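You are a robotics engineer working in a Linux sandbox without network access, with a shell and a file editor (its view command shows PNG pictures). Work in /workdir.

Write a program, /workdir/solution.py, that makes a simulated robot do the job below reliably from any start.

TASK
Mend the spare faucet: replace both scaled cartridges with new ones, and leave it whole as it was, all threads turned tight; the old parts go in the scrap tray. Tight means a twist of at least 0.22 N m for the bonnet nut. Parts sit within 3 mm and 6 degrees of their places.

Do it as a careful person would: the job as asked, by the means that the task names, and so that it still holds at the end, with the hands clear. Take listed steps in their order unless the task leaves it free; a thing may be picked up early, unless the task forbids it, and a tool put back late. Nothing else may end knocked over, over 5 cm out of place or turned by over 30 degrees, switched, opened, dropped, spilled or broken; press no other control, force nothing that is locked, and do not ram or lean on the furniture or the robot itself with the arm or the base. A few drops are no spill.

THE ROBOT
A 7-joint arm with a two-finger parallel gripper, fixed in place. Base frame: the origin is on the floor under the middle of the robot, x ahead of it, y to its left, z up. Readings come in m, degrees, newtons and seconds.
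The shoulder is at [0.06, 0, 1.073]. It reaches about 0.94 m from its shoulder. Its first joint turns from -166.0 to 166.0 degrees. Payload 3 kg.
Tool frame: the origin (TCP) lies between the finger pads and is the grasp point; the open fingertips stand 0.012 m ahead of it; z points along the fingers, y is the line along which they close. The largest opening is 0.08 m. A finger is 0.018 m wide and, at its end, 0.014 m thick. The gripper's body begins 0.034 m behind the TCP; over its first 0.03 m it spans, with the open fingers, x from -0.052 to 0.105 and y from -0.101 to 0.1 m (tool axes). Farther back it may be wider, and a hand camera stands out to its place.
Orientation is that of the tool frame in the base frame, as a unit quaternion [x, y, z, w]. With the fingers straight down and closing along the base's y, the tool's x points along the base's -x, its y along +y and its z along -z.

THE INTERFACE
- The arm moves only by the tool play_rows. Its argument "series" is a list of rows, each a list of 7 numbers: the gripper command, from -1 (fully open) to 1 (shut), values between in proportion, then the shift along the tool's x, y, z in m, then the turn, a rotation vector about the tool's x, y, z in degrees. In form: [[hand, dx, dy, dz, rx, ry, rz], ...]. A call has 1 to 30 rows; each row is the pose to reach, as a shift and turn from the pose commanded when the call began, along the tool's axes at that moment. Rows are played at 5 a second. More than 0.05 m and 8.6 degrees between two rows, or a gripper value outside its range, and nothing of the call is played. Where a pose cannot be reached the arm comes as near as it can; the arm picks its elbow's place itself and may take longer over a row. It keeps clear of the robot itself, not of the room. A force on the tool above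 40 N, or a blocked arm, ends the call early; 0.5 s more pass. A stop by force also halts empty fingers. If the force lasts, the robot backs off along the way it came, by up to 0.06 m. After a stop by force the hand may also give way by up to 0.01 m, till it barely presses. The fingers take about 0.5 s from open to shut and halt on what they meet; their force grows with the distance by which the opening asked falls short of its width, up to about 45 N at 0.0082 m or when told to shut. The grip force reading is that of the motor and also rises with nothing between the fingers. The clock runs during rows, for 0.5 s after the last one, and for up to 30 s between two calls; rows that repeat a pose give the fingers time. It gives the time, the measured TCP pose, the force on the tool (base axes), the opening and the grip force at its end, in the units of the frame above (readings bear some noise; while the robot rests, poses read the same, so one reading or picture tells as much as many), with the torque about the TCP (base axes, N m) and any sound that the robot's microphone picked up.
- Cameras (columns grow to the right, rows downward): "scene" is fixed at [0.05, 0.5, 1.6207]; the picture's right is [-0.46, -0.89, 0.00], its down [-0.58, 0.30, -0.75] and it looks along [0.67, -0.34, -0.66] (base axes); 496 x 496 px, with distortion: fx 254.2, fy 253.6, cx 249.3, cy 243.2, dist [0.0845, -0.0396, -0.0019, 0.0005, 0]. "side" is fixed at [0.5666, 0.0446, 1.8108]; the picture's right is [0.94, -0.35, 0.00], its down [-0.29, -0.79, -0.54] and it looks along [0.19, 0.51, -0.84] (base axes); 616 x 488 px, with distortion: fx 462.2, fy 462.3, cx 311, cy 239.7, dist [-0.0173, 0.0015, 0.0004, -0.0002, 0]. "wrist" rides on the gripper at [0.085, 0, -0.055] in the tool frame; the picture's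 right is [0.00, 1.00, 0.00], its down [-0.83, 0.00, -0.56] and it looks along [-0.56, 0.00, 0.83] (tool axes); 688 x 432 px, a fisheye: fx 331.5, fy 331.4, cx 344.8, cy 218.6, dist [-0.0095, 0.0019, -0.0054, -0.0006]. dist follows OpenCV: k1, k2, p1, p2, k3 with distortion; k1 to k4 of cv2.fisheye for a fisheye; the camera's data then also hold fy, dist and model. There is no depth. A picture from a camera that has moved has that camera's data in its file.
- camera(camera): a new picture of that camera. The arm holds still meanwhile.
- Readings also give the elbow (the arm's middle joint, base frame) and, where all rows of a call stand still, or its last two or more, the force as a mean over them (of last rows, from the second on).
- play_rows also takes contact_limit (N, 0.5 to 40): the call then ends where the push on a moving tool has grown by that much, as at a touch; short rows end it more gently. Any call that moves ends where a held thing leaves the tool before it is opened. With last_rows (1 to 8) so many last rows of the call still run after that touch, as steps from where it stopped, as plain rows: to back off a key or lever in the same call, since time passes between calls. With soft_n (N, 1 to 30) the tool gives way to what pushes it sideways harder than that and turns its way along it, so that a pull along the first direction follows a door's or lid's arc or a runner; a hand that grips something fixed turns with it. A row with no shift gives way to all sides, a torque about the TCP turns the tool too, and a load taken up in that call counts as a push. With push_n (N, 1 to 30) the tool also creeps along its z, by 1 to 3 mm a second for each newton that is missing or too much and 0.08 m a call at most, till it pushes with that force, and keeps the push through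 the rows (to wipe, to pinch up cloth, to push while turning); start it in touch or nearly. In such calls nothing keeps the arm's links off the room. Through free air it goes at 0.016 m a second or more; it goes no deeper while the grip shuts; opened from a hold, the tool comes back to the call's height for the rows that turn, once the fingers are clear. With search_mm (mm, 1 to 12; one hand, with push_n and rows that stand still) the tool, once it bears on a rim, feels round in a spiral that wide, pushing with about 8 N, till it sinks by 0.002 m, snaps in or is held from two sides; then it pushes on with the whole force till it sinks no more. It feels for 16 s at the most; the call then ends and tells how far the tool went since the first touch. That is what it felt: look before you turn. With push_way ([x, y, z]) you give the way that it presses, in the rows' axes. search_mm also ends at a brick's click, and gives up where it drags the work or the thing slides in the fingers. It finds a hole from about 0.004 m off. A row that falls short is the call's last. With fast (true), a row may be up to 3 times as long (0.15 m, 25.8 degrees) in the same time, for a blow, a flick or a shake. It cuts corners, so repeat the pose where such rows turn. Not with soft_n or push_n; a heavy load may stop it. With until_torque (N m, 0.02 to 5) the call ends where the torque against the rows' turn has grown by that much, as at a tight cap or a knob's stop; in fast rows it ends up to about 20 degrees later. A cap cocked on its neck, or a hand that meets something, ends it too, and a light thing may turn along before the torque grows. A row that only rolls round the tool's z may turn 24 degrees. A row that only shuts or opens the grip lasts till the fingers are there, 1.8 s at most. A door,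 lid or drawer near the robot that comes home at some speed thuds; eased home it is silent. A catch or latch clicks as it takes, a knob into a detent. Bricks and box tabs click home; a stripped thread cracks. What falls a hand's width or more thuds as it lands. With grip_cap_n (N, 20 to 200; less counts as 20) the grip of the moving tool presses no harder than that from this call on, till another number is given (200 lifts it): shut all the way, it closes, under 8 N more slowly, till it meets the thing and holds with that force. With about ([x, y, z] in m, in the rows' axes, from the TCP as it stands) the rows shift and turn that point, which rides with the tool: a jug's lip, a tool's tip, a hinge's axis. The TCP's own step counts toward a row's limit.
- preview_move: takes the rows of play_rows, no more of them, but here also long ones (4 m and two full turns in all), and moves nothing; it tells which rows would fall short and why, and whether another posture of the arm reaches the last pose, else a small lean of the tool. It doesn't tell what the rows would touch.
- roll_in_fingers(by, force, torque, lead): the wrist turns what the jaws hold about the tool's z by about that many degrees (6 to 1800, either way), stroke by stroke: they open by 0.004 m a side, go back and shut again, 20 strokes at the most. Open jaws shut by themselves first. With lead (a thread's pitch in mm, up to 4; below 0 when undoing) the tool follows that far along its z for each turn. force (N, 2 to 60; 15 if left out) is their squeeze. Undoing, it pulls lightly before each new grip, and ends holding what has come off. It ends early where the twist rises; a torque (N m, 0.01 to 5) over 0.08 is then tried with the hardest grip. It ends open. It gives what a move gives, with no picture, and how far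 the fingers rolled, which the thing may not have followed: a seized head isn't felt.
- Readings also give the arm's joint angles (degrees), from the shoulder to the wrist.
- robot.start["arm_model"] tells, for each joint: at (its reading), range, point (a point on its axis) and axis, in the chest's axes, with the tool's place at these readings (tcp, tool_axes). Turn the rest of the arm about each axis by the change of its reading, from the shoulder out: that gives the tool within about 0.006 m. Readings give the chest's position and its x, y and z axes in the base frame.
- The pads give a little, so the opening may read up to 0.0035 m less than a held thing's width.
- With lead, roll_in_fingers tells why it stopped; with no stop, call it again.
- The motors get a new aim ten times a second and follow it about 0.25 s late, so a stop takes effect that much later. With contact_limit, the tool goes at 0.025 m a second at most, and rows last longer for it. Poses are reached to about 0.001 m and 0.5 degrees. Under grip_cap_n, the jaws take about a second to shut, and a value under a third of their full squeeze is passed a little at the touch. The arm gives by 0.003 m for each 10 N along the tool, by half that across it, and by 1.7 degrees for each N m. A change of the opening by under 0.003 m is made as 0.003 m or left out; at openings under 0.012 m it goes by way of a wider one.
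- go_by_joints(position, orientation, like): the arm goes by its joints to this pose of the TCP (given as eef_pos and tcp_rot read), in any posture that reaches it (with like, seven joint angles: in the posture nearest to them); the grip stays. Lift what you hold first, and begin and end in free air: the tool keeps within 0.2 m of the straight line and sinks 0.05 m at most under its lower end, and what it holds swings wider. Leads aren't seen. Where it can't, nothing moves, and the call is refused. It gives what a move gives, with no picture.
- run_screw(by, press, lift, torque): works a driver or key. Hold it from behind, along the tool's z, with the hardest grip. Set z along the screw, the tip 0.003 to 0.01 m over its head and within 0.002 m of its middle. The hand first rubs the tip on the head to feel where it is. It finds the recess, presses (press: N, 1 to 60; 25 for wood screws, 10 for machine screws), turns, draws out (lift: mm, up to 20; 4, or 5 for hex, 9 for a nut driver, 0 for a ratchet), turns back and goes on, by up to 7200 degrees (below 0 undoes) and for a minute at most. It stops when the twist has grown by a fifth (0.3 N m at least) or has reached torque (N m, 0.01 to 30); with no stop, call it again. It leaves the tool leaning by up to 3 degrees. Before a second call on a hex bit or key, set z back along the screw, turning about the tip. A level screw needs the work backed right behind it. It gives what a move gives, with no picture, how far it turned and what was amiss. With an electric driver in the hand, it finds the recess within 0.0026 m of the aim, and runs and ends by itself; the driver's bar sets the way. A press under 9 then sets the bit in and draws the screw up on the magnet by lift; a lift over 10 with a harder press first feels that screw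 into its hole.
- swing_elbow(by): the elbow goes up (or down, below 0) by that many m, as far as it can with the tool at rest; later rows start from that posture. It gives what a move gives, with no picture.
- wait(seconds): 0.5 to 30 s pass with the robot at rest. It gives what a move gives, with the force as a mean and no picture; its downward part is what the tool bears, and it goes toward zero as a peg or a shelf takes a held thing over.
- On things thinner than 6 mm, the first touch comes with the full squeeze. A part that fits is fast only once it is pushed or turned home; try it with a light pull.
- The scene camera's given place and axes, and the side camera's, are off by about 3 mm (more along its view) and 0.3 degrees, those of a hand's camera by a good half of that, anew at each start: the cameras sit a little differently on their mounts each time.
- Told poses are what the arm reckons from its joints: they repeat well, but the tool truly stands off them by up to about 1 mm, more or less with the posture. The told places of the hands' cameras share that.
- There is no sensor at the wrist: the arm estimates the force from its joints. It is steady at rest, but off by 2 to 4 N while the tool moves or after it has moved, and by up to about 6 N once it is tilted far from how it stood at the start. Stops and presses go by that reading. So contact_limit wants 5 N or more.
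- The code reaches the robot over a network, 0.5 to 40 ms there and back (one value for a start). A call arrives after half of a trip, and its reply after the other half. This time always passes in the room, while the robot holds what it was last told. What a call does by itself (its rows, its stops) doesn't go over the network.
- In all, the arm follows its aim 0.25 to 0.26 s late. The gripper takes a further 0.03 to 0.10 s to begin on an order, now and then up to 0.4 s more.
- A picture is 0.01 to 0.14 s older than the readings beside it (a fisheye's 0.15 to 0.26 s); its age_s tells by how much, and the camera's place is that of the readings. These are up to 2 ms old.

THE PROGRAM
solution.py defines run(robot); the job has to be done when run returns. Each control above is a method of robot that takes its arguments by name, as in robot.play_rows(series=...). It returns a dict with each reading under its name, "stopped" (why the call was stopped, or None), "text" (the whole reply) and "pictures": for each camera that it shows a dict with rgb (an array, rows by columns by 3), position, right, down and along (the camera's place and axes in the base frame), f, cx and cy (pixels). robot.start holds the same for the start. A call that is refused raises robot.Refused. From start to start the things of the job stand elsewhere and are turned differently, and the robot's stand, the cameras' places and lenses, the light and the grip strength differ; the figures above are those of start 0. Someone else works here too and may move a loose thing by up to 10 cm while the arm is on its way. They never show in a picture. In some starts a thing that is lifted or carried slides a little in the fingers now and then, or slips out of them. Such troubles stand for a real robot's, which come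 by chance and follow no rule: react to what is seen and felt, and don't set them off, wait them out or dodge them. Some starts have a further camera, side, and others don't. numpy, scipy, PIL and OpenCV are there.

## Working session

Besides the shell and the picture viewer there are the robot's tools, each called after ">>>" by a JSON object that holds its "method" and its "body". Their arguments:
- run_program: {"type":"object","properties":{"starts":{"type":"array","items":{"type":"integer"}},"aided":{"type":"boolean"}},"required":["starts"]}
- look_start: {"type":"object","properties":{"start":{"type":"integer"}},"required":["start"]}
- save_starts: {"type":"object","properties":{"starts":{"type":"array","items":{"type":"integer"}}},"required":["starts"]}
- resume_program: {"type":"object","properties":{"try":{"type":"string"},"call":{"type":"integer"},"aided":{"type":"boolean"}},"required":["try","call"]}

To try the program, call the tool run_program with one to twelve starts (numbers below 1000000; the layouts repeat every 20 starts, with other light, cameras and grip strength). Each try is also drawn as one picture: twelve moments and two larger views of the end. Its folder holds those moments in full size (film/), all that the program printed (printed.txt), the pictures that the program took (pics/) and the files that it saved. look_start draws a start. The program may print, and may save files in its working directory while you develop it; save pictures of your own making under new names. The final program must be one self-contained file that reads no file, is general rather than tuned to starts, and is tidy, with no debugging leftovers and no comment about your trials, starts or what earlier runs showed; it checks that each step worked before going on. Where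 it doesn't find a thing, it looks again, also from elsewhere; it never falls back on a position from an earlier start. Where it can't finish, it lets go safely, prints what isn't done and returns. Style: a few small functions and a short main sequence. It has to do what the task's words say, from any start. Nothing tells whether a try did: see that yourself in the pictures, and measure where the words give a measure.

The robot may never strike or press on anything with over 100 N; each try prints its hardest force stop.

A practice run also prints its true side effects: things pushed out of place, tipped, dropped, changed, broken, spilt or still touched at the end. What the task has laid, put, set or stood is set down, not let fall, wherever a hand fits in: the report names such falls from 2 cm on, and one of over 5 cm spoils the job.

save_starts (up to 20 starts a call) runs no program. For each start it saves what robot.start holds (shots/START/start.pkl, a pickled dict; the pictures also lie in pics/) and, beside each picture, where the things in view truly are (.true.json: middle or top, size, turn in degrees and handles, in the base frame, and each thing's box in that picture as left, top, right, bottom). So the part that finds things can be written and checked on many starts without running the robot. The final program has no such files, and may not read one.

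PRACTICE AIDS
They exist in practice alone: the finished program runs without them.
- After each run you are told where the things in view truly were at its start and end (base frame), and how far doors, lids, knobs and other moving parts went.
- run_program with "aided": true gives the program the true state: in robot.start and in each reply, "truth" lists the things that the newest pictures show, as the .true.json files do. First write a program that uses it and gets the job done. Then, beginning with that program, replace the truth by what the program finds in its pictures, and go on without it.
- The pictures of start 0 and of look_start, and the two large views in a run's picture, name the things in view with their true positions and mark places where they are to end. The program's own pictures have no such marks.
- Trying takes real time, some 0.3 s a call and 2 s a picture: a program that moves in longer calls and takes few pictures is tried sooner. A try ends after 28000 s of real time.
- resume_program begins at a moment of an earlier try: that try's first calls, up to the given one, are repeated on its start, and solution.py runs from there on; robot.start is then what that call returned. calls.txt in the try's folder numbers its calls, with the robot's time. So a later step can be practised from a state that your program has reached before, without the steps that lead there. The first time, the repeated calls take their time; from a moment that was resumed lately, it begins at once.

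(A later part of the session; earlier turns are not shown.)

```bash
cd /workdir && sed -n 1,420p solution.py
```

```text
"""Replace both cartridges of the spare faucet, one side after the other."""
from dataclasses import dataclass, replace
from functools import cached_property, partial

import cv2
import numpy as np
from scipy.optimize import least_squares
from scipy.spatial import cKDTree
from scipy.spatial.transform import Rotation

UP = np.array([0.0, 0.0, 1.0])
MM = 0.001

# Colours as (log red/green, log blue/green) with the spread allowed on each.
RED, BLUE = (1.25, -0.28, 0.55, 0.3), (-0.45, 0.42, 0.35, 0.28)
BRASS, GREEN = (0.36, -1.0, 0.2, 0.5), (-0.1, -0.28, 0.14, 0.2)
ORANGE, PALE_ORANGE = (0.73, -0.85, 0.33, 0.6), (0.65, -0.65, 0.33, 0.6)


class Trouble(Exception):
    """A step did not work out."""


def unit(v):
    return v / (np.linalg.norm(v, axis=-1, keepdims=True) + 1e-12)


def square_to(v, axis):
    """The direction nearest to v that is square to an axis."""
    return unit(v - (v * axis).sum(-1, keepdims=True) * axis)


def pointing(heading, tilt):
    """The direction that leans from straight up toward a heading."""
    heading, tilt = np.broadcast_arrays(np.radians(heading), np.radians(tilt))
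    return np.stack([np.sin(tilt) * np.cos(heading), np.sin(tilt) * np.sin(heading), np.cos(tilt)], -1)


def in_batches(function, rows, size=2000):
    return np.concatenate([function(some) for some in np.array_split(rows, len(rows) // size + 1)])


def grid(*axes):
    return np.stack(np.meshgrid(*axes, indexing="ij"), -1).reshape(-1, len(axes))


def span(half, step):
    n = int(np.ceil(half / step - 1e-6))
    return np.arange(-n, n + 1) * step


# ---------------------------------------------------------------- the parts

@dataclass(frozen=True)
class Shape:
    """A turned part. Lengths are in mm, heights from its lower end.

    Its pose is the place that it rests on (x, y, z), the heading of its top, and its tilt.
    """
    name: str
    drums: tuple        # (radius, low, high) of each cylinder
    holes: tuple        # (radius, height, facing up or down) of rims that show from one end only
    tint: tuple
    core: tuple         # (radius, height) of rings that lie in the tinted stuff
    grip: float         # where the fingers take it
    width: float        # how wide it is there
    seat: float         # its height above the counter when it is fitted
    match: float = 0.33     # how well its edges have to show
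    spacing: float = 4.0    # of the edge points along its flanks

    @property
    def length(self):
        return max(high for _, _, high in self.drums) * MM

    @property
    def radius(self):
        return max(r for r, _, _ in self.drums) * MM

    @property
    def slender(self):
        return self.length > 4 * self.radius

    @property
    def kernel(self):
        """A standing shape that lies inside this one, whichever way that rests."""
        half = min(self.radius, self.length / 2) / MM
        return replace(self, drums=((half, 0, 2 * half),), core=((0.7 * half, half), (0.3 * half, half)))

    @cached_property
    def toppled(self):
        """How it looks lying down: the gleam along a cartridge drowns its rims."""
        return replace(self, spacing=1.0) if self.slender else self

    def rise(self, tilt):
        """How high its middle is above what it rests on."""
        rims = [(0, 0), *[(r, z) for r, z, _ in self.holes], *[(r, z) for r, *ends in self.drums for z in ends]]
        cos, sin = np.cos(np.radians(tilt)), np.abs(np.sin(np.radians(tilt)))
        return np.max([cos * (self.length / 2 - z * MM) + sin * r * MM for r, z in rims], 0)

    def drift(self, tilt, tip):
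        """How far it shifts as it tips into a tilt."""
        return -self.rise(tilt) * np.tan(np.radians(tip))

    def placed(self, poses):
        """Its lower end and its axis at each pose."""
        axes = pointing(poses[..., 3], poses[..., 4])
        return poses[..., :3] + self.rise(poses[..., 4:]) * UP - axes * self.length / 2, axes

    def spine(self, poses):
        """Points along its axis at each pose, up to a radius from its ends."""
        ends, axes = self.placed(poses)
        inset = min(self.radius, self.length / 2)
        return np.linspace(ends + inset * axes, ends + (self.length - inset) * axes, 5)

    @cached_property
    def edges(self):
        """Radius, height, angle, facing and kind (0 rim, 1 hole, 2 flank) of edge points."""
        def ring(r, z, face, kind):
            return [(r * MM, z * MM, a, face, kind) for a in np.linspace(-np.pi, np.pi, int(8 + 1.3 * r), False)]
        points = [p for r, z, face in self.holes for p in ring(r, z, face, 1)]
        for r, low, high in self.drums:
            points += ring(r, low, -1, 0) + ring(r, high, 1, 0)
            points += [(r * MM, z * MM, side, 0, 2) for z in np.arange(low + 2, high, self.spacing) for side in (-1, 1)]
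        return np.array(points, np.float32).T


STEM = ((6, 36, 43.75), (4, 44, 68.5))
OLD = Shape("scaled cartridge", ((9, 4, 36), *STEM), (), GREEN, ((4, 10), (4, 24), (1, 56)), 57, 8, 46, 0.19)
NEW = replace(OLD, name="new cartridge", tint=BRASS, drums=(*OLD.drums, (9, 20.6, 21.4), (7, 0, 0.2)))
IN_HOLDER = replace(NEW, drums=((13.25, 2, 18), (9, 23, 36), *STEM), holes=((10.5, 18, 1),), core=((4, 30), (1, 56)))
BOSS = Shape("valve body", ((13.55, 13, 24.25),), ((10.5, 24, 1),), BRASS, ((12, 24),), 0, 0, 46, 0.19)
NUT = Shape("bonnet nut", ((17.8, 0, 27),), ((6.6, 27, 1), (14, 0, -1)), BRASS, ((13, 26), (13, 12)), 26, 35, 58)
SLEEVE = Shape("sleeve", ((23.75, 0, 44),), ((6.2, 44, 1), (21, 0, -1)), None, ((15, 12), (15, 40)), 42, 47.5, 46)
KNOB = Shape("knob", ((21.9, 10, 28), (19.3, 30.5, 31.8)), ((5.5, 0, -1), (11, 0, -1), (11, 10, -1)),
             None, ((11, 32),), 24, 43.5, 91, 0.25)
TRIM = Shape("knob and sleeve", ((23.75, 1.5, 46.5), (22, 54.75, 74.5), (19.5, 76.2, 76.8)), ((21, 0, -1),),
             None, ((11, 77),), 47.5, 47, 46)
SIDES = {"cold": BLUE, "hot": RED}
KNOBS, TRIMS = ([replace(shape, name=f"{side} {shape.name}", tint=tint) for side, tint in SIDES.items()]
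                for shape in (KNOB, TRIM))
GLASS_BOWL = Shape("glass bowl", ((64, 0, 52),), (), None, (), 0, 0, 0)       # with a margin
GLASS_FOOT = replace(GLASS_BOWL, drums=((47.5, 12, 13),))      # all that shows of it
KNOB_SPACING = 0.150
KNOB_HEIGHT = 0.034
HOLDER_FLOOR, TRAY_FLOOR = 0.006, 0.004
BOARD_TOP, DECK_TOP = 0.030, 0.046
PITCH = 0.002 / 360     # of the nut's thread, for each degree
THREAD = 1080           # degrees from its start to its end
FULL_TWIST = 0.4        # N m; tight is 0.22, and the reading is rough


# ------------------------------------------------------------------- seeing

class View:
    """A picture with its lens, corrected by the camera's mounting error."""

    def __init__(self, picture, mount=np.zeros(6)):
        self.picture = picture
        self.rgb = np.asarray(picture["rgb"], np.uint8)
        self.fisheye = picture.get("model") == "fisheye"
        self.dist = np.array(picture.get("dist", np.zeros(5)), float)
        self.focal = np.array([picture["f"], picture.get("fy", picture["f"])])
        self.centre = np.array([picture["cx"], picture["cy"]])
        self.remount(mount)

    def remount(self, mount):
        axes = np.array([self.picture[k] for k in ("right", "down", "along")], float)
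        self.mount, self.eye = mount, self.picture["position"] + mount[:3] @ axes
        self.axes = Rotation.from_rotvec(mount[3:]).as_matrix() @ axes

    def project(self, points):
        q = (points - self.eye.astype(points.dtype)) @ self.axes.T.astype(points.dtype)
        x, y, z, k = q[..., 0], q[..., 1], q[..., 2], self.dist.tolist()
        r = np.hypot(x, y) + 1e-9
        t = np.minimum(np.arctan2(r, z), 1.5 if self.fisheye else 1.0)
        t = t if self.fisheye else np.tan(t)
        t2 = t * t
        bend = k[0] + t2 * (k[1] + t2 * (k[2] + t2 * k[3] if self.fisheye else k[4]))
        s = t * (1 + t2 * bend) / r
        return np.stack([x * s, y * s], -1) * self.focal.astype(s.dtype) + self.centre.astype(s.dtype)

    def rays(self, pixels):
        lens = np.array([[self.focal[0], 0, self.centre[0]], [0, self.focal[1], self.centre[1]], [0, 0, 1]])
        undo = cv2.fisheye.undistortPoints if self.fisheye else cv2.undistortPoints
        flat = undo(np.array(pixels, float).reshape(-1, 1, 2), lens, self.dist)[:, 0]
        return np.c_[flat, np.ones(len(flat))] @ self.axes

    def read(self, image, pixels):
        return cv2.remap(image, pixels.astype(np.float32), None, cv2.INTER_LINEAR)

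    def grey(self):
        return self.rgb.mean(2, np.float32)

    @cached_property
    def smooth(self):
        return cv2.GaussianBlur(self.rgb, (0, 0), 0.8)

    @cached_property
    def chroma(self):
        image = cv2.GaussianBlur(np.float32(self.rgb), (0, 0), 0.8)
        return np.log((image[..., ::2] + 2) / (image[..., 1:2] + 2))

    @cached_property
    def sharp(self):
        """Edges as doubled directions, about 1 long on any clear edge."""
        image = cv2.GaussianBlur(np.sqrt(np.float32(self.rgb) / 255 + 0.02), (0, 0), 0.9)
        gx, gy = cv2.Sobel(image, -1, 1, 0) / 8, cv2.Sobel(image, -1, 0, 1) / 8
        xx, yy, xy = (gx * gx).sum(2), (gy * gy).sum(2), (gx * gy).sum(2)
        scale = 2 * cv2.GaussianBlur(xx + yy, (0, 0), 3) + 0.012 ** 2
        return np.dstack([xx - yy, 2 * xy]) / scale[..., None]

    @cached_property
    def soft(self):
        return 2 * cv2.GaussianBlur(self.sharp, (0, 0), 2.0)


def has_tint(chroma, tint):
    return np.hypot(*np.moveaxis((chroma - tint[:2]) / tint[2:], -1, 0)) < 1


def outline(shape, view, poses):
    """Pixels, directions and visibility of a shape's edge points at many poses."""
    r, z, angle, face, kind = shape.edges
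    ends, axes = (v[:, None].astype(np.float32) for v in shape.placed(poses))
    to_eye = view.eye.astype(np.float32) - ends
    near = square_to(to_eye, axes)
    side, away, above = np.cross(axes, near), (to_eye * near).sum(-1), (to_eye * axes).sum(-1)
    angle = np.where(kind == 2, angle * np.arccos(r / np.maximum(away, r)), angle)
    cos, sin = np.cos(angle)[..., None], np.sin(angle)[..., None]
    points = ends + z[:, None] * axes + r[:, None] * (cos * near + sin * side)
    along = np.where((kind == 2)[:, None], axes, cos * side - sin * near)
    pixels = view.project(points)
    seen = (face * (above - z) > 0) | ((kind != 1) & (away * cos[..., 0] > 0.99 * r))
    return pixels, unit(view.project(points + 0.0005 * along) - pixels), seen


def without(view, parts):
    """The view with some parts painted over."""
    rgb = view.rgb.copy()
    for part in parts:
        pixels = outline(part.shape, view, part.pose[None])[0][0]
        cv2.fillConvexPoly(rgb, cv2.convexHull(np.int32(pixels.round())), (128, 128, 128))
    return View({**view.picture, "rgb": rgb}, view.mount)


def agreement(view, pixels, way, soft=False):
    """About 1 where the picture has an edge that runs the given way, else 0 or less."""
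    edge = view.read(view.soft if soft else view.sharp, pixels)
    return edge[..., 0] * (way[..., 1] ** 2 - way[..., 0] ** 2) - 2 * edge[..., 1] * way[..., 0] * way[..., 1]


def better_half(scores):
    """The mean over the better half of the views: the others may have the thing hidden."""
    return np.sort(scores, 0)[len(scores) // 2:].mean(0)


def edge_match(shape, views, poses, soft=False):
    """How well the pictures' edges follow the shape at each pose: about 0 for none, 1 for all."""
    def score(view, some):
        pixels, way, seen = outline(shape, view, some)
        return (agreement(view, pixels, way, soft) * seen).sum(1) / seen.sum(1)
    return better_half([in_batches(partial(score, view), poses) for view in views])


def read_core(shape, view, image, poses):
    """What an image shows at points inside the shape, at each pose."""
    def read(some):
        ends, axes = shape.placed(some)
        side = pointing(some[:, 3] + 90, 90)
        points = [ends + MM * (z * axes + r * (np.cos(a) * side + np.sin(a) * np.cross(axes, side)))
                  for r, z in shape.core for a in np.arange(6) * np.pi / 3]
        return view.read(image, view.project(np.stack(points, 1)))
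    return in_batches(read, poses)


def tint_match(shape, views, poses):
    """The share of the shape that shows its colour, at each pose."""
    return better_half([has_tint(read_core(shape, view, view.chroma, poses), shape.tint).mean(1) for view in views])


def colouring(shape, views, poses):
    """How far colour bears out each pose of a cartridge, whose edges alone tell little; 1 for other shapes."""
    return np.minimum(1.25 * tint_match(shape, views, poses), 1) if shape.slender else np.ones(len(poses))


def lacks_cap(shape, views, pose):
    """Whether the pictures that face a knob's top miss its coloured cap."""
    facing = [view for view in views if unit(view.eye - pose[:3] - shape.length * UP) @ pointing(*pose[3:]) > 0.4]
    return shape in (*KNOBS, *TRIMS) and bool(facing) and tint_match(shape, facing, pose[None])[0] < 0.25


def novelty(shape, views, earlier, poses):
    """The share of the shape that looks different from earlier pictures, at each pose."""
    def shades(view):
        return np.log(np.float32(read_core(shape, view, view.smooth, poses)) + 25)
    changes = (shades(now) - shades(then) for now, then in zip(views, earlier))
    return better_half([(np.abs(change).max(2) > 0.13).mean(1) for change in changes])


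def blobs(view, tint):
    """Rays through the patches of one colour."""
    mask = has_tint(view.chroma, tint) & (view.rgb.max(2) > 35)
    _, _, stats, middles = cv2.connectedComponentsWithStats(mask.astype(np.uint8))
    middles = middles[1:][stats[1:, cv2.CC_STAT_AREA] > 12]
    return view.rays(middles) if len(middles) else []


def upright(places):
    return np.concatenate([places, 0 * places[..., :2]], -1)


def find_knobs(views):
    """The feet of the cold and the hot knob: a blue and a red cap, level and rightly spaced."""
    pairs = []
    for view in views:
        for blue in blobs(view, BLUE):
            for red in blobs(view, RED):
                rays = np.array([blue / -blue[2], red / -red[2]])
                feet = view.eye + rays * KNOB_SPACING / np.linalg.norm(rays[0] - rays[1]) - KNOB.length * UP
                if max(blue[2], red[2]) < 0 and slack(upright(feet)).min() > -0.1 and feet[:, 2].min() > 0.7:
                    pairs.append(feet)
    if not pairs:
        return None, 0
    shifts = grid(span(0.009, 0.003), span(0.009, 0.003), [0.0])
    scores = np.zeros((len(views), 2, len(pairs)))
    for v, view in enumerate(views):
        for k, knob in enumerate(KNOBS):
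            poses = upright((np.array(pairs)[:, k, None] + shifts).reshape(-1, 3))
            match = tint_match(knob, [view], poses) * edge_match(knob, [view], poses, soft=True)
            scores[v, k] = match.reshape(len(pairs), -1).max(1)
    total = scores.sum(0).min(0)
    return pairs[total.argmax()], total.max()


def climb(score, start, steps, rounds=40):
    """The nearby maximum of a score that takes many points at once."""
    moves = grid(*[[0, -step, step] if step else [0] for step in steps])
    best = np.array(start, float)
    for scale in (1, 0.5, 0.25, 0.125):
        for _ in range(rounds):
            scores = score(best + moves * scale)
            best = best + moves[scores.argmax()] * scale
            if scores.argmax() == 0:
                break
    return best, scores.max()


def fit(shape, views, pose, reach):
    """The pose near a given one, and at its height, at which a shape matches best; and how well."""
    lying, score = pose[4] % 180 > 0, partial(edge_match, shape, views)
    poses = pose + grid(span(reach, 0.001), span(reach, 0.001), [0], span(24 * lying, 8), [0])
    return climb(score, poses[score(poses).argmax()], [0.0005, 0.0005, 0, 2 * lying, 0])


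def likeliest(poses, likely, least, most):
    """At most so many of the poses that are likely enough, and at least one."""
    return poses[np.argsort(-likely)[:np.clip((likely > least).sum(), 1, most)]]


def search(score, poses, likely=1.0, play=0.0):
    """The best matches among the likely ones of many poses, as (pose, match); heights may be off by some play."""
    likely = np.broadcast_to(likely, len(poses))
    poses, likely, found = poses[likely > 0.4], likely[likely > 0.4], []
    scores = score(poses, soft=True) * likely if len(poses) else []
    while len(poses) and len(found) < 5:
        best = poses[scores.argmax()]
        found.append(climb(score, best, [0.002, 0.002, play, 6 * (best[4] % 180 > 0), 0], 3))
        apart = np.linalg.norm((poses - best) / [0.02, 0.02, 0.02, 60, 60], axis=1) > 1
        poses, scores = poses[apart], scores[apart]
    return found


def calibrate(views, feet, rise=None):
    """The wrist camera's mounting error and both knobs' feet, from how the knobs look in many views."""
    sights = []
    for view in views:
        for k, foot in enumerate(feet):
            seen, match = fit(KNOBS[k], [view], upright(foot), 0.012)
            if match > 0.3 and tint_match(KNOBS[k], [view], seen[None])[0] > 0.6:
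                sights.append((view, k, view.project(seen[:3] + 0.031 * UP)))
    if len(sights) < 8:
        raise Trouble("the knobs do not show in enough pictures")

    def errors(x):
        for view in views:
            view.remount(x[:6])
        caps = np.c_[x[6:10].reshape(2, 2), [x[10] + 0.031] * 2]
        known = 0 if rise is None else (x[10] - rise) / 0.0001
        return np.r_[np.concatenate([view.project(caps[k]) - pixel for view, k, pixel in sights]) / 0.5,
                     x[:3] / 0.003, x[3:6] / 0.003, known]
    x = least_squares(errors, np.r_[np.zeros(6), feet[:, :2].ravel(), feet[0, 2]], loss="soft_l1", x_scale=0.001).x
    errors(x)
    return x[:6], np.c_[x[6:10].reshape(2, 2), [x[10]] * 2]


# ------------------------------------------------------------------ the arm

SHOULDER = np.array([0.06, 0.0, 1.073])
UPPER_ARM, FOREARM = 0.3266, 0.3928
FINGERTIP = 0.012
GIVE = 0.0004       # of the arm, for each newton
RISE = np.array([0.0, 0.0, 1.0, 0.0, 0.0])


def hand_axes(yaw, lean=0.0):
    """The tool's axes as columns. A positive lean raises the camera's side."""
    x, z = -pointing(yaw, lean + 90), -pointing(yaw, lean)
    return np.stack([x, np.cross(z, x), z], -1)


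def bearing(at):
    return np.degrees(np.arctan2(at[..., 1], at[..., 0] - SHOULDER[0]))


def wrist(pose):
    """The wrist's place and the forearm's direction from it, with the elbow up."""
    fingers = hand_axes(pose[..., 3], pose[..., 4])[..., 2]
    joint = flange = pose[..., :3] - 0.207 * fingers
    for _ in range(3):
        far = np.linalg.norm(SHOULDER - joint, axis=-1, keepdims=True)
```

```bash
cd /workdir && sed -n 420,900p solution.py
```

```text
        far = np.linalg.norm(SHOULDER - joint, axis=-1, keepdims=True)
        back = (SHOULDER - joint) / far
        rise = 0.21 + np.arccos(np.clip((far ** 2 + FOREARM ** 2 - UPPER_ARM ** 2) / (2 * FOREARM * far), -1, 1))
        back = np.cos(rise) * back + np.sin(rise) * square_to(UP, back)
        joint = flange + 0.088 * square_to(back, fingers)
    return joint, back


def slack(pose):
    """How much farther the arm could stretch at this pose."""
    return UPPER_ARM + FOREARM - 0.004 - np.linalg.norm(wrist(pose)[0] - SHOULDER, axis=-1)


def supple(pose):
    """Whether the wrist's joints allow this pose."""
    forearm = (hand_axes(pose[..., 3], pose[..., 4]) * wrist(pose)[1][..., None]).sum(-2)
    twist = (np.degrees(np.arctan2(forearm[..., 1], forearm[..., 0])) + 135) % 360 - 135
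    return (np.abs(twist - 45) < 143) & (np.abs(pose[..., 3] - bearing(pose) - twist) < 85) & (forearm[..., 2] > -0.94)


def reachable(pose):
    return (slack(pose) > 0) & supple(pose)


def within_reach(pose):
    """The pose (x, y, z, yaw, lean), drawn in toward the shoulder as far as the arm needs."""
    pose = np.array(pose, float)
    while slack(pose) < 0:
        pose[:3] += 0.001 * square_to(SHOULDER - pose[:3], UP)
    return pose


class Arm:
    """Moves of the hand to poses (x, y, z, yaw, lean), reckoned from its measured pose."""

    def __init__(self, robot):
        self.robot = robot
        self.opening = 0.08
        self.mount = np.zeros(6)
        self.note(robot.start)

    def note(self, reply):
        self.reply = reply
        self.at = np.array(reply["eef_pos"], float)
        self.axes = Rotation.from_quat(reply["tcp_rot"]).as_matrix()
        self.width = reply["grip_width"]
        self.lean = np.degrees(np.arctan2(self.axes[2, 0], -self.axes[2, 2]))
        lowest = bearing(self.at) - reply["joint angles"][6] - 180
        self.yaw = lowest + (np.degrees(np.arctan2(-self.axes[0, 1], self.axes[1, 1])) - lowest) % 360
        self.pose = np.r_[self.at, self.yaw, self.lean]

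    def play(self, rows, **options):
        """Play rows of an opening, a shift and a turn; tells whether the call was stopped."""
        series = [[float(np.clip(1 - row[0] / 0.04, -1, 1)), *map(float, row[1:])] for row in rows]
        self.opening = rows[-1][0]
        self.note(self.robot.play_rows(series=series, **options))
        if "left the tool" in self.reply["text"]:
            raise Trouble("the part slipped out of the fingers")
        return bool(self.reply["stopped"])

    def row(self, pose):
        turn = Rotation.from_matrix(self.axes.T @ hand_axes(*pose[3:]))
        return np.r_[self.opening, (pose[:3] - self.at) @ self.axes, turn.as_rotvec(degrees=True)]

    def go(self, *path, step=0.03, **options):
        """Follow straight lines through poses; tells whether a touch ended the move."""
        poses = []
        for start, end in zip((self.pose, *path), path):
            count = max(np.linalg.norm((end - start)[:3]) / step, np.linalg.norm((end - start)[3:]) / 7.5)
            if count > 0.02 or end is path[-1]:
                poses += [*map(within_reach, np.linspace(start, end, int(count) + 2)[1:])]
                poses += [poses[-1]] * (1 if end is path[-1] else 2)
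        return any(self.play([*map(self.row, poses[i:i + 22])], **options) for i in range(0, len(poses), 22))

    def move(self, *path, **options):
        """A move through free air, which has to arrive."""
        for rest in (path, path[-1:]):
            if self.go(*rest, **options):
                break
            if np.linalg.norm(self.at - within_reach(path[-1])[:3]) < 0.004:
                return
        raise Trouble("the hand was held up on its way")

    def settle(self, pose):
        """Go to a pose close by, exactly."""
        for _ in range(2):
            if (np.abs(self.pose - within_reach(pose)) > [0.0004, 0.0004, 0.003, 2, 0.8]).any():
                self.go(pose, contact_limit=12)

    def sink_to(self, pose, force):
        """Go down to a pose right below, or until the hand bears with a force; gives how far it is off."""
        self.go(np.r_[pose[:2], max(self.at[2] - 0.004, pose[2]), pose[3:]], pose, step=0.003, contact_limit=force)
        return np.abs(self.at - pose[:3]).max()

    def press(self, depth, force):
        """Go straight down by a depth, or until the hand bears with a force, and let the arm come to rest."""
        depths = np.linspace(0, depth + force * GIVE, 26)[1:]
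        self.play([self.row(self.pose - depth * RISE) for depth in depths], contact_limit=force)
        self.grip(self.opening)

    def feel_in(self):
        """Feel round in a small spiral under a light push, until what is held sinks."""
        self.play([[self.opening, 0, 0, 0, 0, 0, 0]] * 2, push_n=7, search_mm=3)

    def grip(self, opening):
        self.play([[opening, 0, 0, 0, 0, 0, 0]])

    def roll(self, angle, sink=0.0, step=22, **options):
        """Turn about the fingers' axis, clockwise from above, going down meanwhile."""
        rows = [[self.opening, 0, 0, share * sink, 0, 0, share * angle] for share in shares(angle, step)]
        return self.play(rows, **options)

    def regrip(self, angle, sink=0.0):
        """Let go, turn about the fingers' axis, and shut again."""
        turn = [[self.width + 0.009, 0, 0, share * sink, 0, 0, share * angle] for share in (0, *shares(angle, 22), 1)]
        self.play([*turn, [0, *turn[-1][1:]]])

    def look(self, camera="wrist"):
        picture = self.robot.camera(camera=camera)["pictures"][camera]
        return View(picture, self.mount) if camera == "wrist" else View(picture)


def shares(angle, step):
    return [*np.linspace(0, 1, int(abs(angle) / step) + 2)[1:], 1]


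def past_the_hand(view, points):
    """Whether the wrist camera sees these points, clear of the open fingers and the picture's border."""
    x, y, z = np.moveaxis((points - view.eye) @ view.axes.T, -1, 0)
    between = (np.abs(x) < 0.2 * z) & (y < 0.5 * z) | (np.abs(x) > 1.1 * z) & (y < 0.45 * z)
    return ((y < 0.25 * z) | between) & (y > -0.72 * z) & (np.hypot(x, y) < 1.55 * z)


def texture_from_above(view, slopes):
    """The picture's fine texture as a camera looking straight down would see it, and where it is valid."""
    points = view.eye + np.dstack([slopes, -np.ones(slopes.shape[:2])])
    grey = np.log(view.read(view.grey(), view.project(points)) + 8)
    fine = cv2.GaussianBlur(grey, (0, 0), 0.8) - cv2.GaussianBlur(grey, (0, 0), 2.5)
    valid = cv2.erode(past_the_hand(view, points).astype(np.float32), np.ones((7, 7)))
    return np.dstack([valid * fine / np.sqrt(cv2.GaussianBlur(fine ** 2, (0, 0), 2.5) + 0.008 ** 2), valid])


def surface_points(views, focal=160):
    """Points on the things in view, by stereo between pictures taken side by side at one height."""
    us, vs = np.arange(-0.4, 1.8, 1 / focal), span(1.6, 1 / focal)
    slopes = grid(us, vs).reshape(len(us), len(vs), 2)
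    textures = [texture_from_above(view, slopes) for view in views]
    clouds = []
    for view, texture in zip(views, textures):
        others = np.argsort([np.linalg.norm(other.eye - view.eye) for other in views])[1:5]
        best, depth = np.zeros((2, len(us), len(vs)), np.float32)
        for nearness in np.arange(0.7, 9, 0.05):
            total = 0
            for k in others:
                du, dv, _ = (views[k].eye - view.eye) * nearness * focal
                total = total + cv2.warpAffine(textures[k], np.array([[1, 0, dv], [0, 1, du]]), best.shape[::-1])
            alike = cv2.GaussianBlur(texture[..., 0] * total[..., 0] / np.maximum(total[..., 1], 1.9), (0, 0), 2.5)
            depth[alike > best] = 1 / nearness
            best = np.maximum(best, alike)
        sure = (best > 0.4) & (np.abs(texture[..., 0]) > 0.4)
        clouds.append(view.eye + np.c_[slopes[sure], -np.ones(sure.sum())] * depth[sure][:, None])
    points = np.vstack(clouds)
    votes = sum(cKDTree(cloud).query(points, distance_upper_bound=0.004)[0] < 1 for cloud in clouds)
    return points[votes >= 3]


# ------------------------------------------------- the counter, seen from above

CELL = 0.0025
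XS, YS = np.arange(0, 1.15, CELL), np.arange(-1.1, 1.1, CELL)
PLACES = grid(XS, YS).reshape(len(XS), len(YS), 2).astype(np.float32)


def cells(points):
    return (np.clip(np.rint(points[..., 0] / CELL), 0, len(XS) - 1).astype(int),
            np.clip(np.rint((points[..., 1] - YS[0]) / CELL), 0, len(YS) - 1).astype(int))


def disc(radius):
    steps = span(radius, CELL)
    return (np.hypot(steps, steps[:, None]) <= radius + CELL / 2).astype(np.uint8)


def depth_inside(mask):
    return cv2.distanceTransform(mask.astype(np.uint8), cv2.DIST_L2, 5) * CELL


def relief(bars):
    """A height chart of bars with round ends, each given as its two ends, its radius and its top."""
    chart = np.zeros(PLACES.shape[:2], np.float32)
    for start, end, radius, top in sorted(bars, key=lambda bar: bar[3]):
        start, end = [tuple(map(int, cells(p)[::-1])) for p in (start, end)]
        cv2.line(chart, start, end, float(top), int(round(2 * radius / CELL)))
    return chart


def level_view(view, height):
    """The picture laid on the chart at one height, as grey and chroma; nan where it shows nothing."""
    points = np.dstack([PLACES, np.full(PLACES.shape[:2], height, np.float32)])
    layers = view.read(np.dstack([np.log(view.grey() + 2), view.chroma]), view.project(points))
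    return np.where(past_the_hand(view, points)[..., None], layers, np.nan)


def clutter_chart(points, floor):
    """The heights of what stands on the counter, without specks and thin streaks."""
    chart = np.zeros(PLACES.shape[:2], np.float32)
    np.maximum.at(chart, cells(points), points[:, 2] - floor)
    chart = cv2.morphologyEx(cv2.medianBlur(chart, 5), cv2.MORPH_OPEN, disc(0.005))
    for height, least in ((0.14, 100), (0.05, 45)):
        _, labels, stats, _ = cv2.connectedComponentsWithStats((chart > height).astype(np.uint8))
        chart = np.where((stats[:, cv2.CC_STAT_AREA] < least)[labels], np.minimum(chart, height / 2), chart)
    return np.maximum(chart, 0.013) * (chart > 0.006)       # stereo makes low rims look lower still


class Panel:
    """The instruction board: a thin sheet that leans back over a narrower stand."""
    LENGTH, DEPTH, INSET = 0.315, 0.175, 0.045

    def __init__(self, points, views, beside, floor):
        """Fit a plane to the points, and its near edge to the pictures."""
        corners = np.random.default_rng(0).choice(points, (200, 3))
        normals = unit(np.cross(corners[:, 1] - corners[:, 0], corners[:, 2] - corners[:, 0]))
        flat = (np.abs(points @ normals.T - (corners[:, 0] * normals).sum(1)) < 0.004) & normals.any(1)
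        points = points[flat[:, flat.sum(0).argmax()]]
        middle = points.mean(0)
        normal = np.linalg.svd(points - middle, full_matrices=False)[2][2]
        normal, across = normal * np.sign(normal[2]), unit(np.cross(UP, normal))
        across, up = across * np.sign(across @ (middle - beside)), square_to(UP, normal)
        corner = middle + across * np.percentile((points - middle) @ across, 1) - up * (middle[2] - floor) / up[2]

        def edges(shifts):
            low, high = shifts[:, :2] @ [across, normal], shifts[:, 2:] @ [across, normal] + 0.22 * up
            return corner + np.linspace(low, high, 40, axis=1)

        def score(shifts):
            lines = [(view, view.project(edges(shifts))) for view in views]
            return sum(agreement(view, line, unit(np.gradient(line, axis=1))).mean(1) for view, line in lines)
        shifts = np.tile(grid(span(0.016, 0.001), span(0.008, 0.001)), 2)
        edge = edges(climb(score, shifts[score(shifts).argmax()], [0.001] * 4)[0][None])[0]
        self.corner, self.across, self.up = edge[0], across, square_to(edge[-1] - edge[0], across)
        self.normal = square_to(UP, self.up)

    def local(self, points):
        """How far points lie in from the edge, up along the sheet, in front of it and behind its foot."""
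        axes = np.array([self.across, self.up, self.normal, square_to(self.up, UP)])
        return np.moveaxis((points - self.corner) @ axes.T, -1, 0)

    def distance(self, points):
        inside, up, front, behind = self.local(points)
        sheet = np.sqrt(np.minimum(inside, 0) ** 2 + np.maximum(up - self.LENGTH, 0) ** 2 + front ** 2)
        return np.minimum(sheet, np.maximum.reduce([self.INSET - inside, front, behind - self.DEPTH, up - self.LENGTH]))

    def sidestep(self, points):
        """The shift away from the edge after which each set of points can rise straight up."""
        inside, up, front, behind = self.local(points)
        under = (front < 0.012) & (up < self.LENGTH + 0.012) & (behind < self.DEPTH + 0.012)
        return -np.where(under, inside + 0.012, 0).clip(0).max(-1)[..., None] * self.across


def bare_chart(views, floor, sample):
    """Where several pictures show the same plain surface as most of the sample cells."""
    votes = 0
    for view in views:
        layers = level_view(view, floor)
        known = sample & np.isfinite(layers[..., 0])
        if known.sum() > 500:
            grey, red, blue = np.moveaxis(layers - np.median(layers[known], 0), -1, 0)
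            slope = np.hypot(*np.gradient(cv2.GaussianBlur(grey, (3, 3), 0)))
            votes = votes + ((np.hypot(red, blue) < 0.11) & (np.abs(grey + 0.1) < 0.5) & (slope < 0.035))
    return votes >= 3


def tray_chart(views, floor):
    """The cells of the largest orange patch."""
    seen = sum(has_tint(level_view(view, floor + 0.012)[..., 1:], ORANGE).astype(int) for view in views)
    mask = cv2.morphologyEx((seen >= len(views) / 2).astype(np.uint8), cv2.MORPH_OPEN, disc(0.008))
    _, labels, stats, _ = cv2.connectedComponentsWithStats(mask)
    areas = np.r_[0, stats[1:, cv2.CC_STAT_AREA]] * CELL ** 2
    if areas.max() < 0.004:
        raise Trouble("the scrap tray is not to be seen")
    return cv2.morphologyEx((labels == areas.argmax()).astype(np.uint8), cv2.MORPH_CLOSE, disc(0.02)) > 0


# ------------------------------------------------------ room for the hand

NO_ROOM, SCANT, TIGHT, FAIR, GOOD, AMPLE = range(6)
MARGINS = (0.002, 0.002, 0.006, 0.011, 0.018)
ROOM_WORTH = np.array([-99, -4, 0, 1.8, 2.6, 2.8])
BLUR = 0.007            # by which the chart makes things wider
HOVER = 0.028
LEANS = range(-30, 70, 5)
GAPE = 0.013            # how much wider than a part the fingers open
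CAMERA = np.array([0.085, 0.0, -0.055])


def box(x, y, z):
    """Points on the faces of a box, given in mm."""
    points = grid(*[np.linspace(low, high, int(np.ceil((high - low) / step)) + 1)
                    for (low, high), step in zip((x, y, z), (9, 9, 20))])
    return MM * points[((points == points.min(0)) | (points == points.max(0))).any(1)]


def ball(radius, count):
    """Points on the lower half of a ball."""
    down, turn = np.arange(0.5, count) / count, 2.4 * np.arange(count)
    out = np.sqrt(1 - down ** 2)
    return radius * np.c_[out * np.cos(turn), out * np.sin(turn), -down]


FINGER = np.vstack([box((-10, 10), (0, 14), (-8, 12)), box((-10, 10), (0, 26), (-34, -16))])
HAND = np.vstack([box((-22, 22), (-102, 102), (-54, -34)), box((-32, 32), (-102, 102), (-90, -62)),
                  box((-54, -20), (-25, 25), (-100, -40)), box((68, 108), (-18, 18), (-88, -46)),
                  box((32, 68), (-12, 12), (-88, -64)),
                  *[ball(0.055, 60) * [1, 1, -1] - z * UP for z in (0.14, 0.18, 0.22, 0.27)]])
# Balls that fill the forearm: how far back from the wrist, how far out to its left, and their radius.
FOREARM_BALLS = ((0, 0, 0.065), (0.06, 0, 0.065), (0.12, 0, 0.065), (0.18, 0, 0.065),
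                 (0, 0.075, 0.065), (0.07, 0.08, 0.05), (0.13, 0.06, 0.055))


def lowest_grip(lean):
    """The height at which leaning fingers just keep off the counter."""
    return 0.0035 + FINGERTIP * np.cos(np.radians(lean)) + 0.01 * np.abs(np.sin(np.radians(lean)))


def hand_points(poses, opening, load=np.zeros((0, 3))):
    """Points on the fingers, their load, the hand, the wrist and the forearm, for many poses."""
    finger = FINGER + [0, opening / 2, 0]
    axes = hand_axes(poses[:, 3], poses[:, 4])
    hand = poses[:, None, :3] + np.vstack([HAND, load, finger, finger * [1, -1, 1]]) @ np.swapaxes(axes, 1, 2)
    joint, back = wrist(poses)
    left = unit(np.cross(axes[..., 2], back))
    arm = [(joint + far * back + out * left)[:, None] + ball(radius, 50) for far, out, radius in FOREARM_BALLS]
    return np.concatenate([hand, *arm], 1)


@dataclass(eq=False)
class Part:
    """A part at rest: standing (tilt 0), lying (90), upside down (180) or leaning between these."""
    shape: Shape
    foot: np.ndarray        # the place that it rests on
    heading: float = 0.0
    tilt: float = 0.0
    yaw: float = None       # of the hand that last held it there
    turned: float = 0.0     # since the start
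    missed: tuple = ()      # poses of the hand at which taking it went wrong
    pieces: tuple = ()      # into which it has come apart
    astray: bool = False    # it is not where the hand left it

    @property
    def pose(self):
        return np.r_[self.foot, self.heading, self.tilt]

    @property
    def middle(self):
        return self.foot + self.shape.rise(self.tilt) * UP

    @property
    def bar(self):
        half = pointing(self.heading, self.tilt) * self.shape.length / 2
        return self.middle - half, self.middle + half, self.shape.radius, 2 * self.middle[2] - self.foot[2]

    @property
    def usual_yaw(self):
        return bearing(self.foot) if self.yaw is None else self.yaw

    def misses_at(self, place):
        return [hand[3] for hand in self.missed if np.linalg.norm(hand[:2] - place[:2]) < 0.035]

    def split(self):
        """Make a knob and sleeve two parts."""
        knob = replace(self, shape=KNOBS[TRIMS.index(self.shape)], foot=self.foot + SLEEVE.length * UP)
        self.pieces = replace(self, shape=SLEEVE), knob
        return self.pieces

    def askew(self, yaw):
        """The angle between a lying part and the pads of a hand at this yaw."""
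        return (self.tilt % 180 > 0) * ((self.heading - yaw + 90) % 180 - 90)

    def opening(self, yaw):
        """How wide a hand at this yaw opens for it."""
        turn = np.radians(abs(self.askew(yaw)))
        lying = np.sin(turn) * self.shape.length + np.cos(turn) * 2 * self.shape.radius
        return min(GAPE + (lying if self.tilt % 180 else self.shape.width * MM), 0.08)

    def grips(self, leans):
        """The poses in which the hand could take it, in sets of one opening, and how far off centre they are."""
        shape = self.shape
        if self.tilt % 180 == 0:
            poses = grid(*(self.foot + shape.grip * MM * UP)[:, None], self.usual_yaw + span(300, 5), leans)
            yield poses, np.zeros(len(poses))
            return
        for turn in (0, 20) if self.tilt != 90 else (0, 20, 90) if shape.slender else (0, 20, 45, 70, 90):
            yaws = self.heading + np.unique(span(540, 180)[:, None] + [turn, -turn])
            alongs, aheads = ([23, -14, -26], [0]) if shape.slender and turn < 90 else ([0], span(5, 5))
            along, ahead, aside, up, yaw, lean = grid(alongs, aheads, span(4, 4), [0, 7], yaws, leans[::2]).T[..., None]
            forward = pointing(yaw[:, 0], 90)
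            shifts = along * pointing(self.heading, 90) + ahead * forward + aside * np.cross(UP, forward)
            shifts = MM * shifts + np.maximum(shape.radius + up * MM, lowest_grip(lean)) * UP
            yield np.c_[self.foot + shifts, yaw, lean], (np.abs(ahead) / 5 + np.abs(aside) + up)[:, 0] * MM


class Hold:
    """How a part sits in the fingers: its middle in the tool's axes, and the hand's lean at which it is upright."""

    def __init__(self, part, hand, width=0.0):
        self.part, self.shape, self.opening, self.width = part, part.shape, part.opening(hand[3]), width
        self.slid, self.doubtful = 0.0, False
        self.middle = (part.middle - hand[:3]) @ hand_axes(*hand[3:]) * [1, 0, 1]
        self.swivel = part.askew(hand[3]) * (abs(part.askew(hand[3])) > 30)     # less than that, the pads square it
        ahead = part.tilt % 180 and np.cos(np.radians(part.heading - hand[3] - self.swivel)) > 0
        self.lean = hand[4] + (-part.tilt if ahead else part.tilt)

    def points(self):
        """Points on the part's two ends, in the tool's axes."""
        end, half = ball(self.shape.radius, 30) * [1, 1, 0], self.shape.length / 2 * UP
        swivel = Rotation.from_euler("z", self.swivel, degrees=True)
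        return self.middle + swivel.apply(np.vstack([end - half, end + half]) @ hand_axes(0, self.lean))

    def over(self, spots):
        """The hand's poses that have the part resting on spots, each a place with the hand's yaw and lean."""
        reach = self.shape.rise(spots[..., 4:] - self.lean) * UP - hand_axes(spots[..., 3], spots[..., 4]) @ self.middle
        return spots + upright(reach)

    def setting(self):
        """The most upright tilt in which the part can be left, the hand's lean for it, and how far it then tips."""
        shape, tilts = self.shape, np.array([0, 90, -90, 180])
        exact = (self.lean + tilts + 180) % 360 - 180
        grip = shape.length / 2 - (hand_axes(0, self.lean) @ self.middle)[2]
        high = (tilts == 0) & (grip > 0.04)
        leans = np.clip(exact, np.where(high, -46, -31), np.where(high, 66, 45))
        topples = np.abs(tilts % 180 - np.degrees(np.arctan2(2 * shape.radius, shape.length)))
        leeway = np.clip(topples - 15, 6, 16 if shape in KNOBS else 36)     # a knob stands on its narrow hub
        risk = (np.abs(leans - exact) - leeway).clip(0) + 90 * (tilts % 180 == 0) * bool(self.swivel)
        risk += (lowest_grip(leans) - self.over(np.c_[np.zeros((4, 4)), leans])[:, 2]).clip(0) / MM
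        best = np.argmin(np.abs(tilts) + 1000 * risk)
        return tilts[best], leans[best], (leans - exact)[best]

    def correct(self, view, hand):
        """Take note if the picture shows that the part has slid down or swung in the fingers."""
        def middles(slips):
            return hand_axes(hand[3], hand[4] - slips[:, 2]) @ self.middle + slips[:, :2] @ hand_axes(hand[3]).T[1:]

        def score(slips):
            tilts = hand[4] - self.lean - slips[:, 2:]
            feet = hand[:3] + middles(slips) - self.shape.rise(tilts) * UP
            return edge_match(self.shape, [view], np.c_[feet, np.full(len(feet), hand[3]), tilts])
        if self.shape in TRIMS or self.swivel or abs(unit(self.middle - CAMERA) @ hand_axes(0, self.lean)[2]) > 0.83:
            return      # it is no rigid whole, or it shows end-on, behind the pads
        slips = grid([0.0], np.arange(-0.003, 0.024 if self.shape.slender else 0.016, 0.001), span(21, 3))
        likely = slips[(score(slips) - np.abs(slips) @ [0, 8, 0.008]).argmax()]
        slip, match = climb(score, likely, [0.0005, 0.0005, 1], 2)
        slip *= np.array([0, slip[1] > 0.0022, abs(slip[2]) > 5]) * (match > 0.3)
        self.middle = middles(slip[None])[0] @ hand_axes(*hand[3:])
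        self.lean, self.slid = self.lean + slip[2], self.slid + slip[1]
        self.doubtful |= slip[2] != 0 or self.slid > 0.0045 or self.shape.slender and match < 0.17


class Bench:
    """What stands on the counter, and where."""

    def __init__(self, feet, stations, views):
        """Chart the counter from the knobs' feet and the pictures taken at some stations."""
        self.floor, self.stations = feet[0, 2] - KNOB.seat * MM, stations
        self.pictures = [view.picture for view in views]
        self.parts = [Part(shape, np.r_[foot[:2], self.floor + shape.seat * MM])
                      for foot, trim in zip(feet, TRIMS) for shape in (BOSS, OLD, NUT, trim)]
        self.valves = [part for part in self.parts if part.shape is BOSS]
        away = depth_inside(relief(self.bars(self.parts)) == 0)
        self.around = (away < 0.3) & (np.linalg.norm(PLACES - SHOULDER[:2], axis=2) < 0.96)
        self.bare = bare_chart(views, self.floor, (away > 0.005) & (away < 0.05))
        found = self.standing_spares(views)
        for _ in self.valves:
            pose, match = self.best_of(found)
            if match < 0.15:
                raise Trouble("a new cartridge is not to be seen")
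            self.parts.append(Part(NEW, pose[:3]))
        points = surface_points(views[:HIGH])
        tall = points[(points[:, 2] > self.floor + 0.09) & (np.abs(away[cells(points)] - 0.18) < 0.15)]
        self.panel = Panel(tall, views[:HIGH], self.valves[0].foot, self.floor)
        self.clutter = np.inf
        self.chart(views, points)
```

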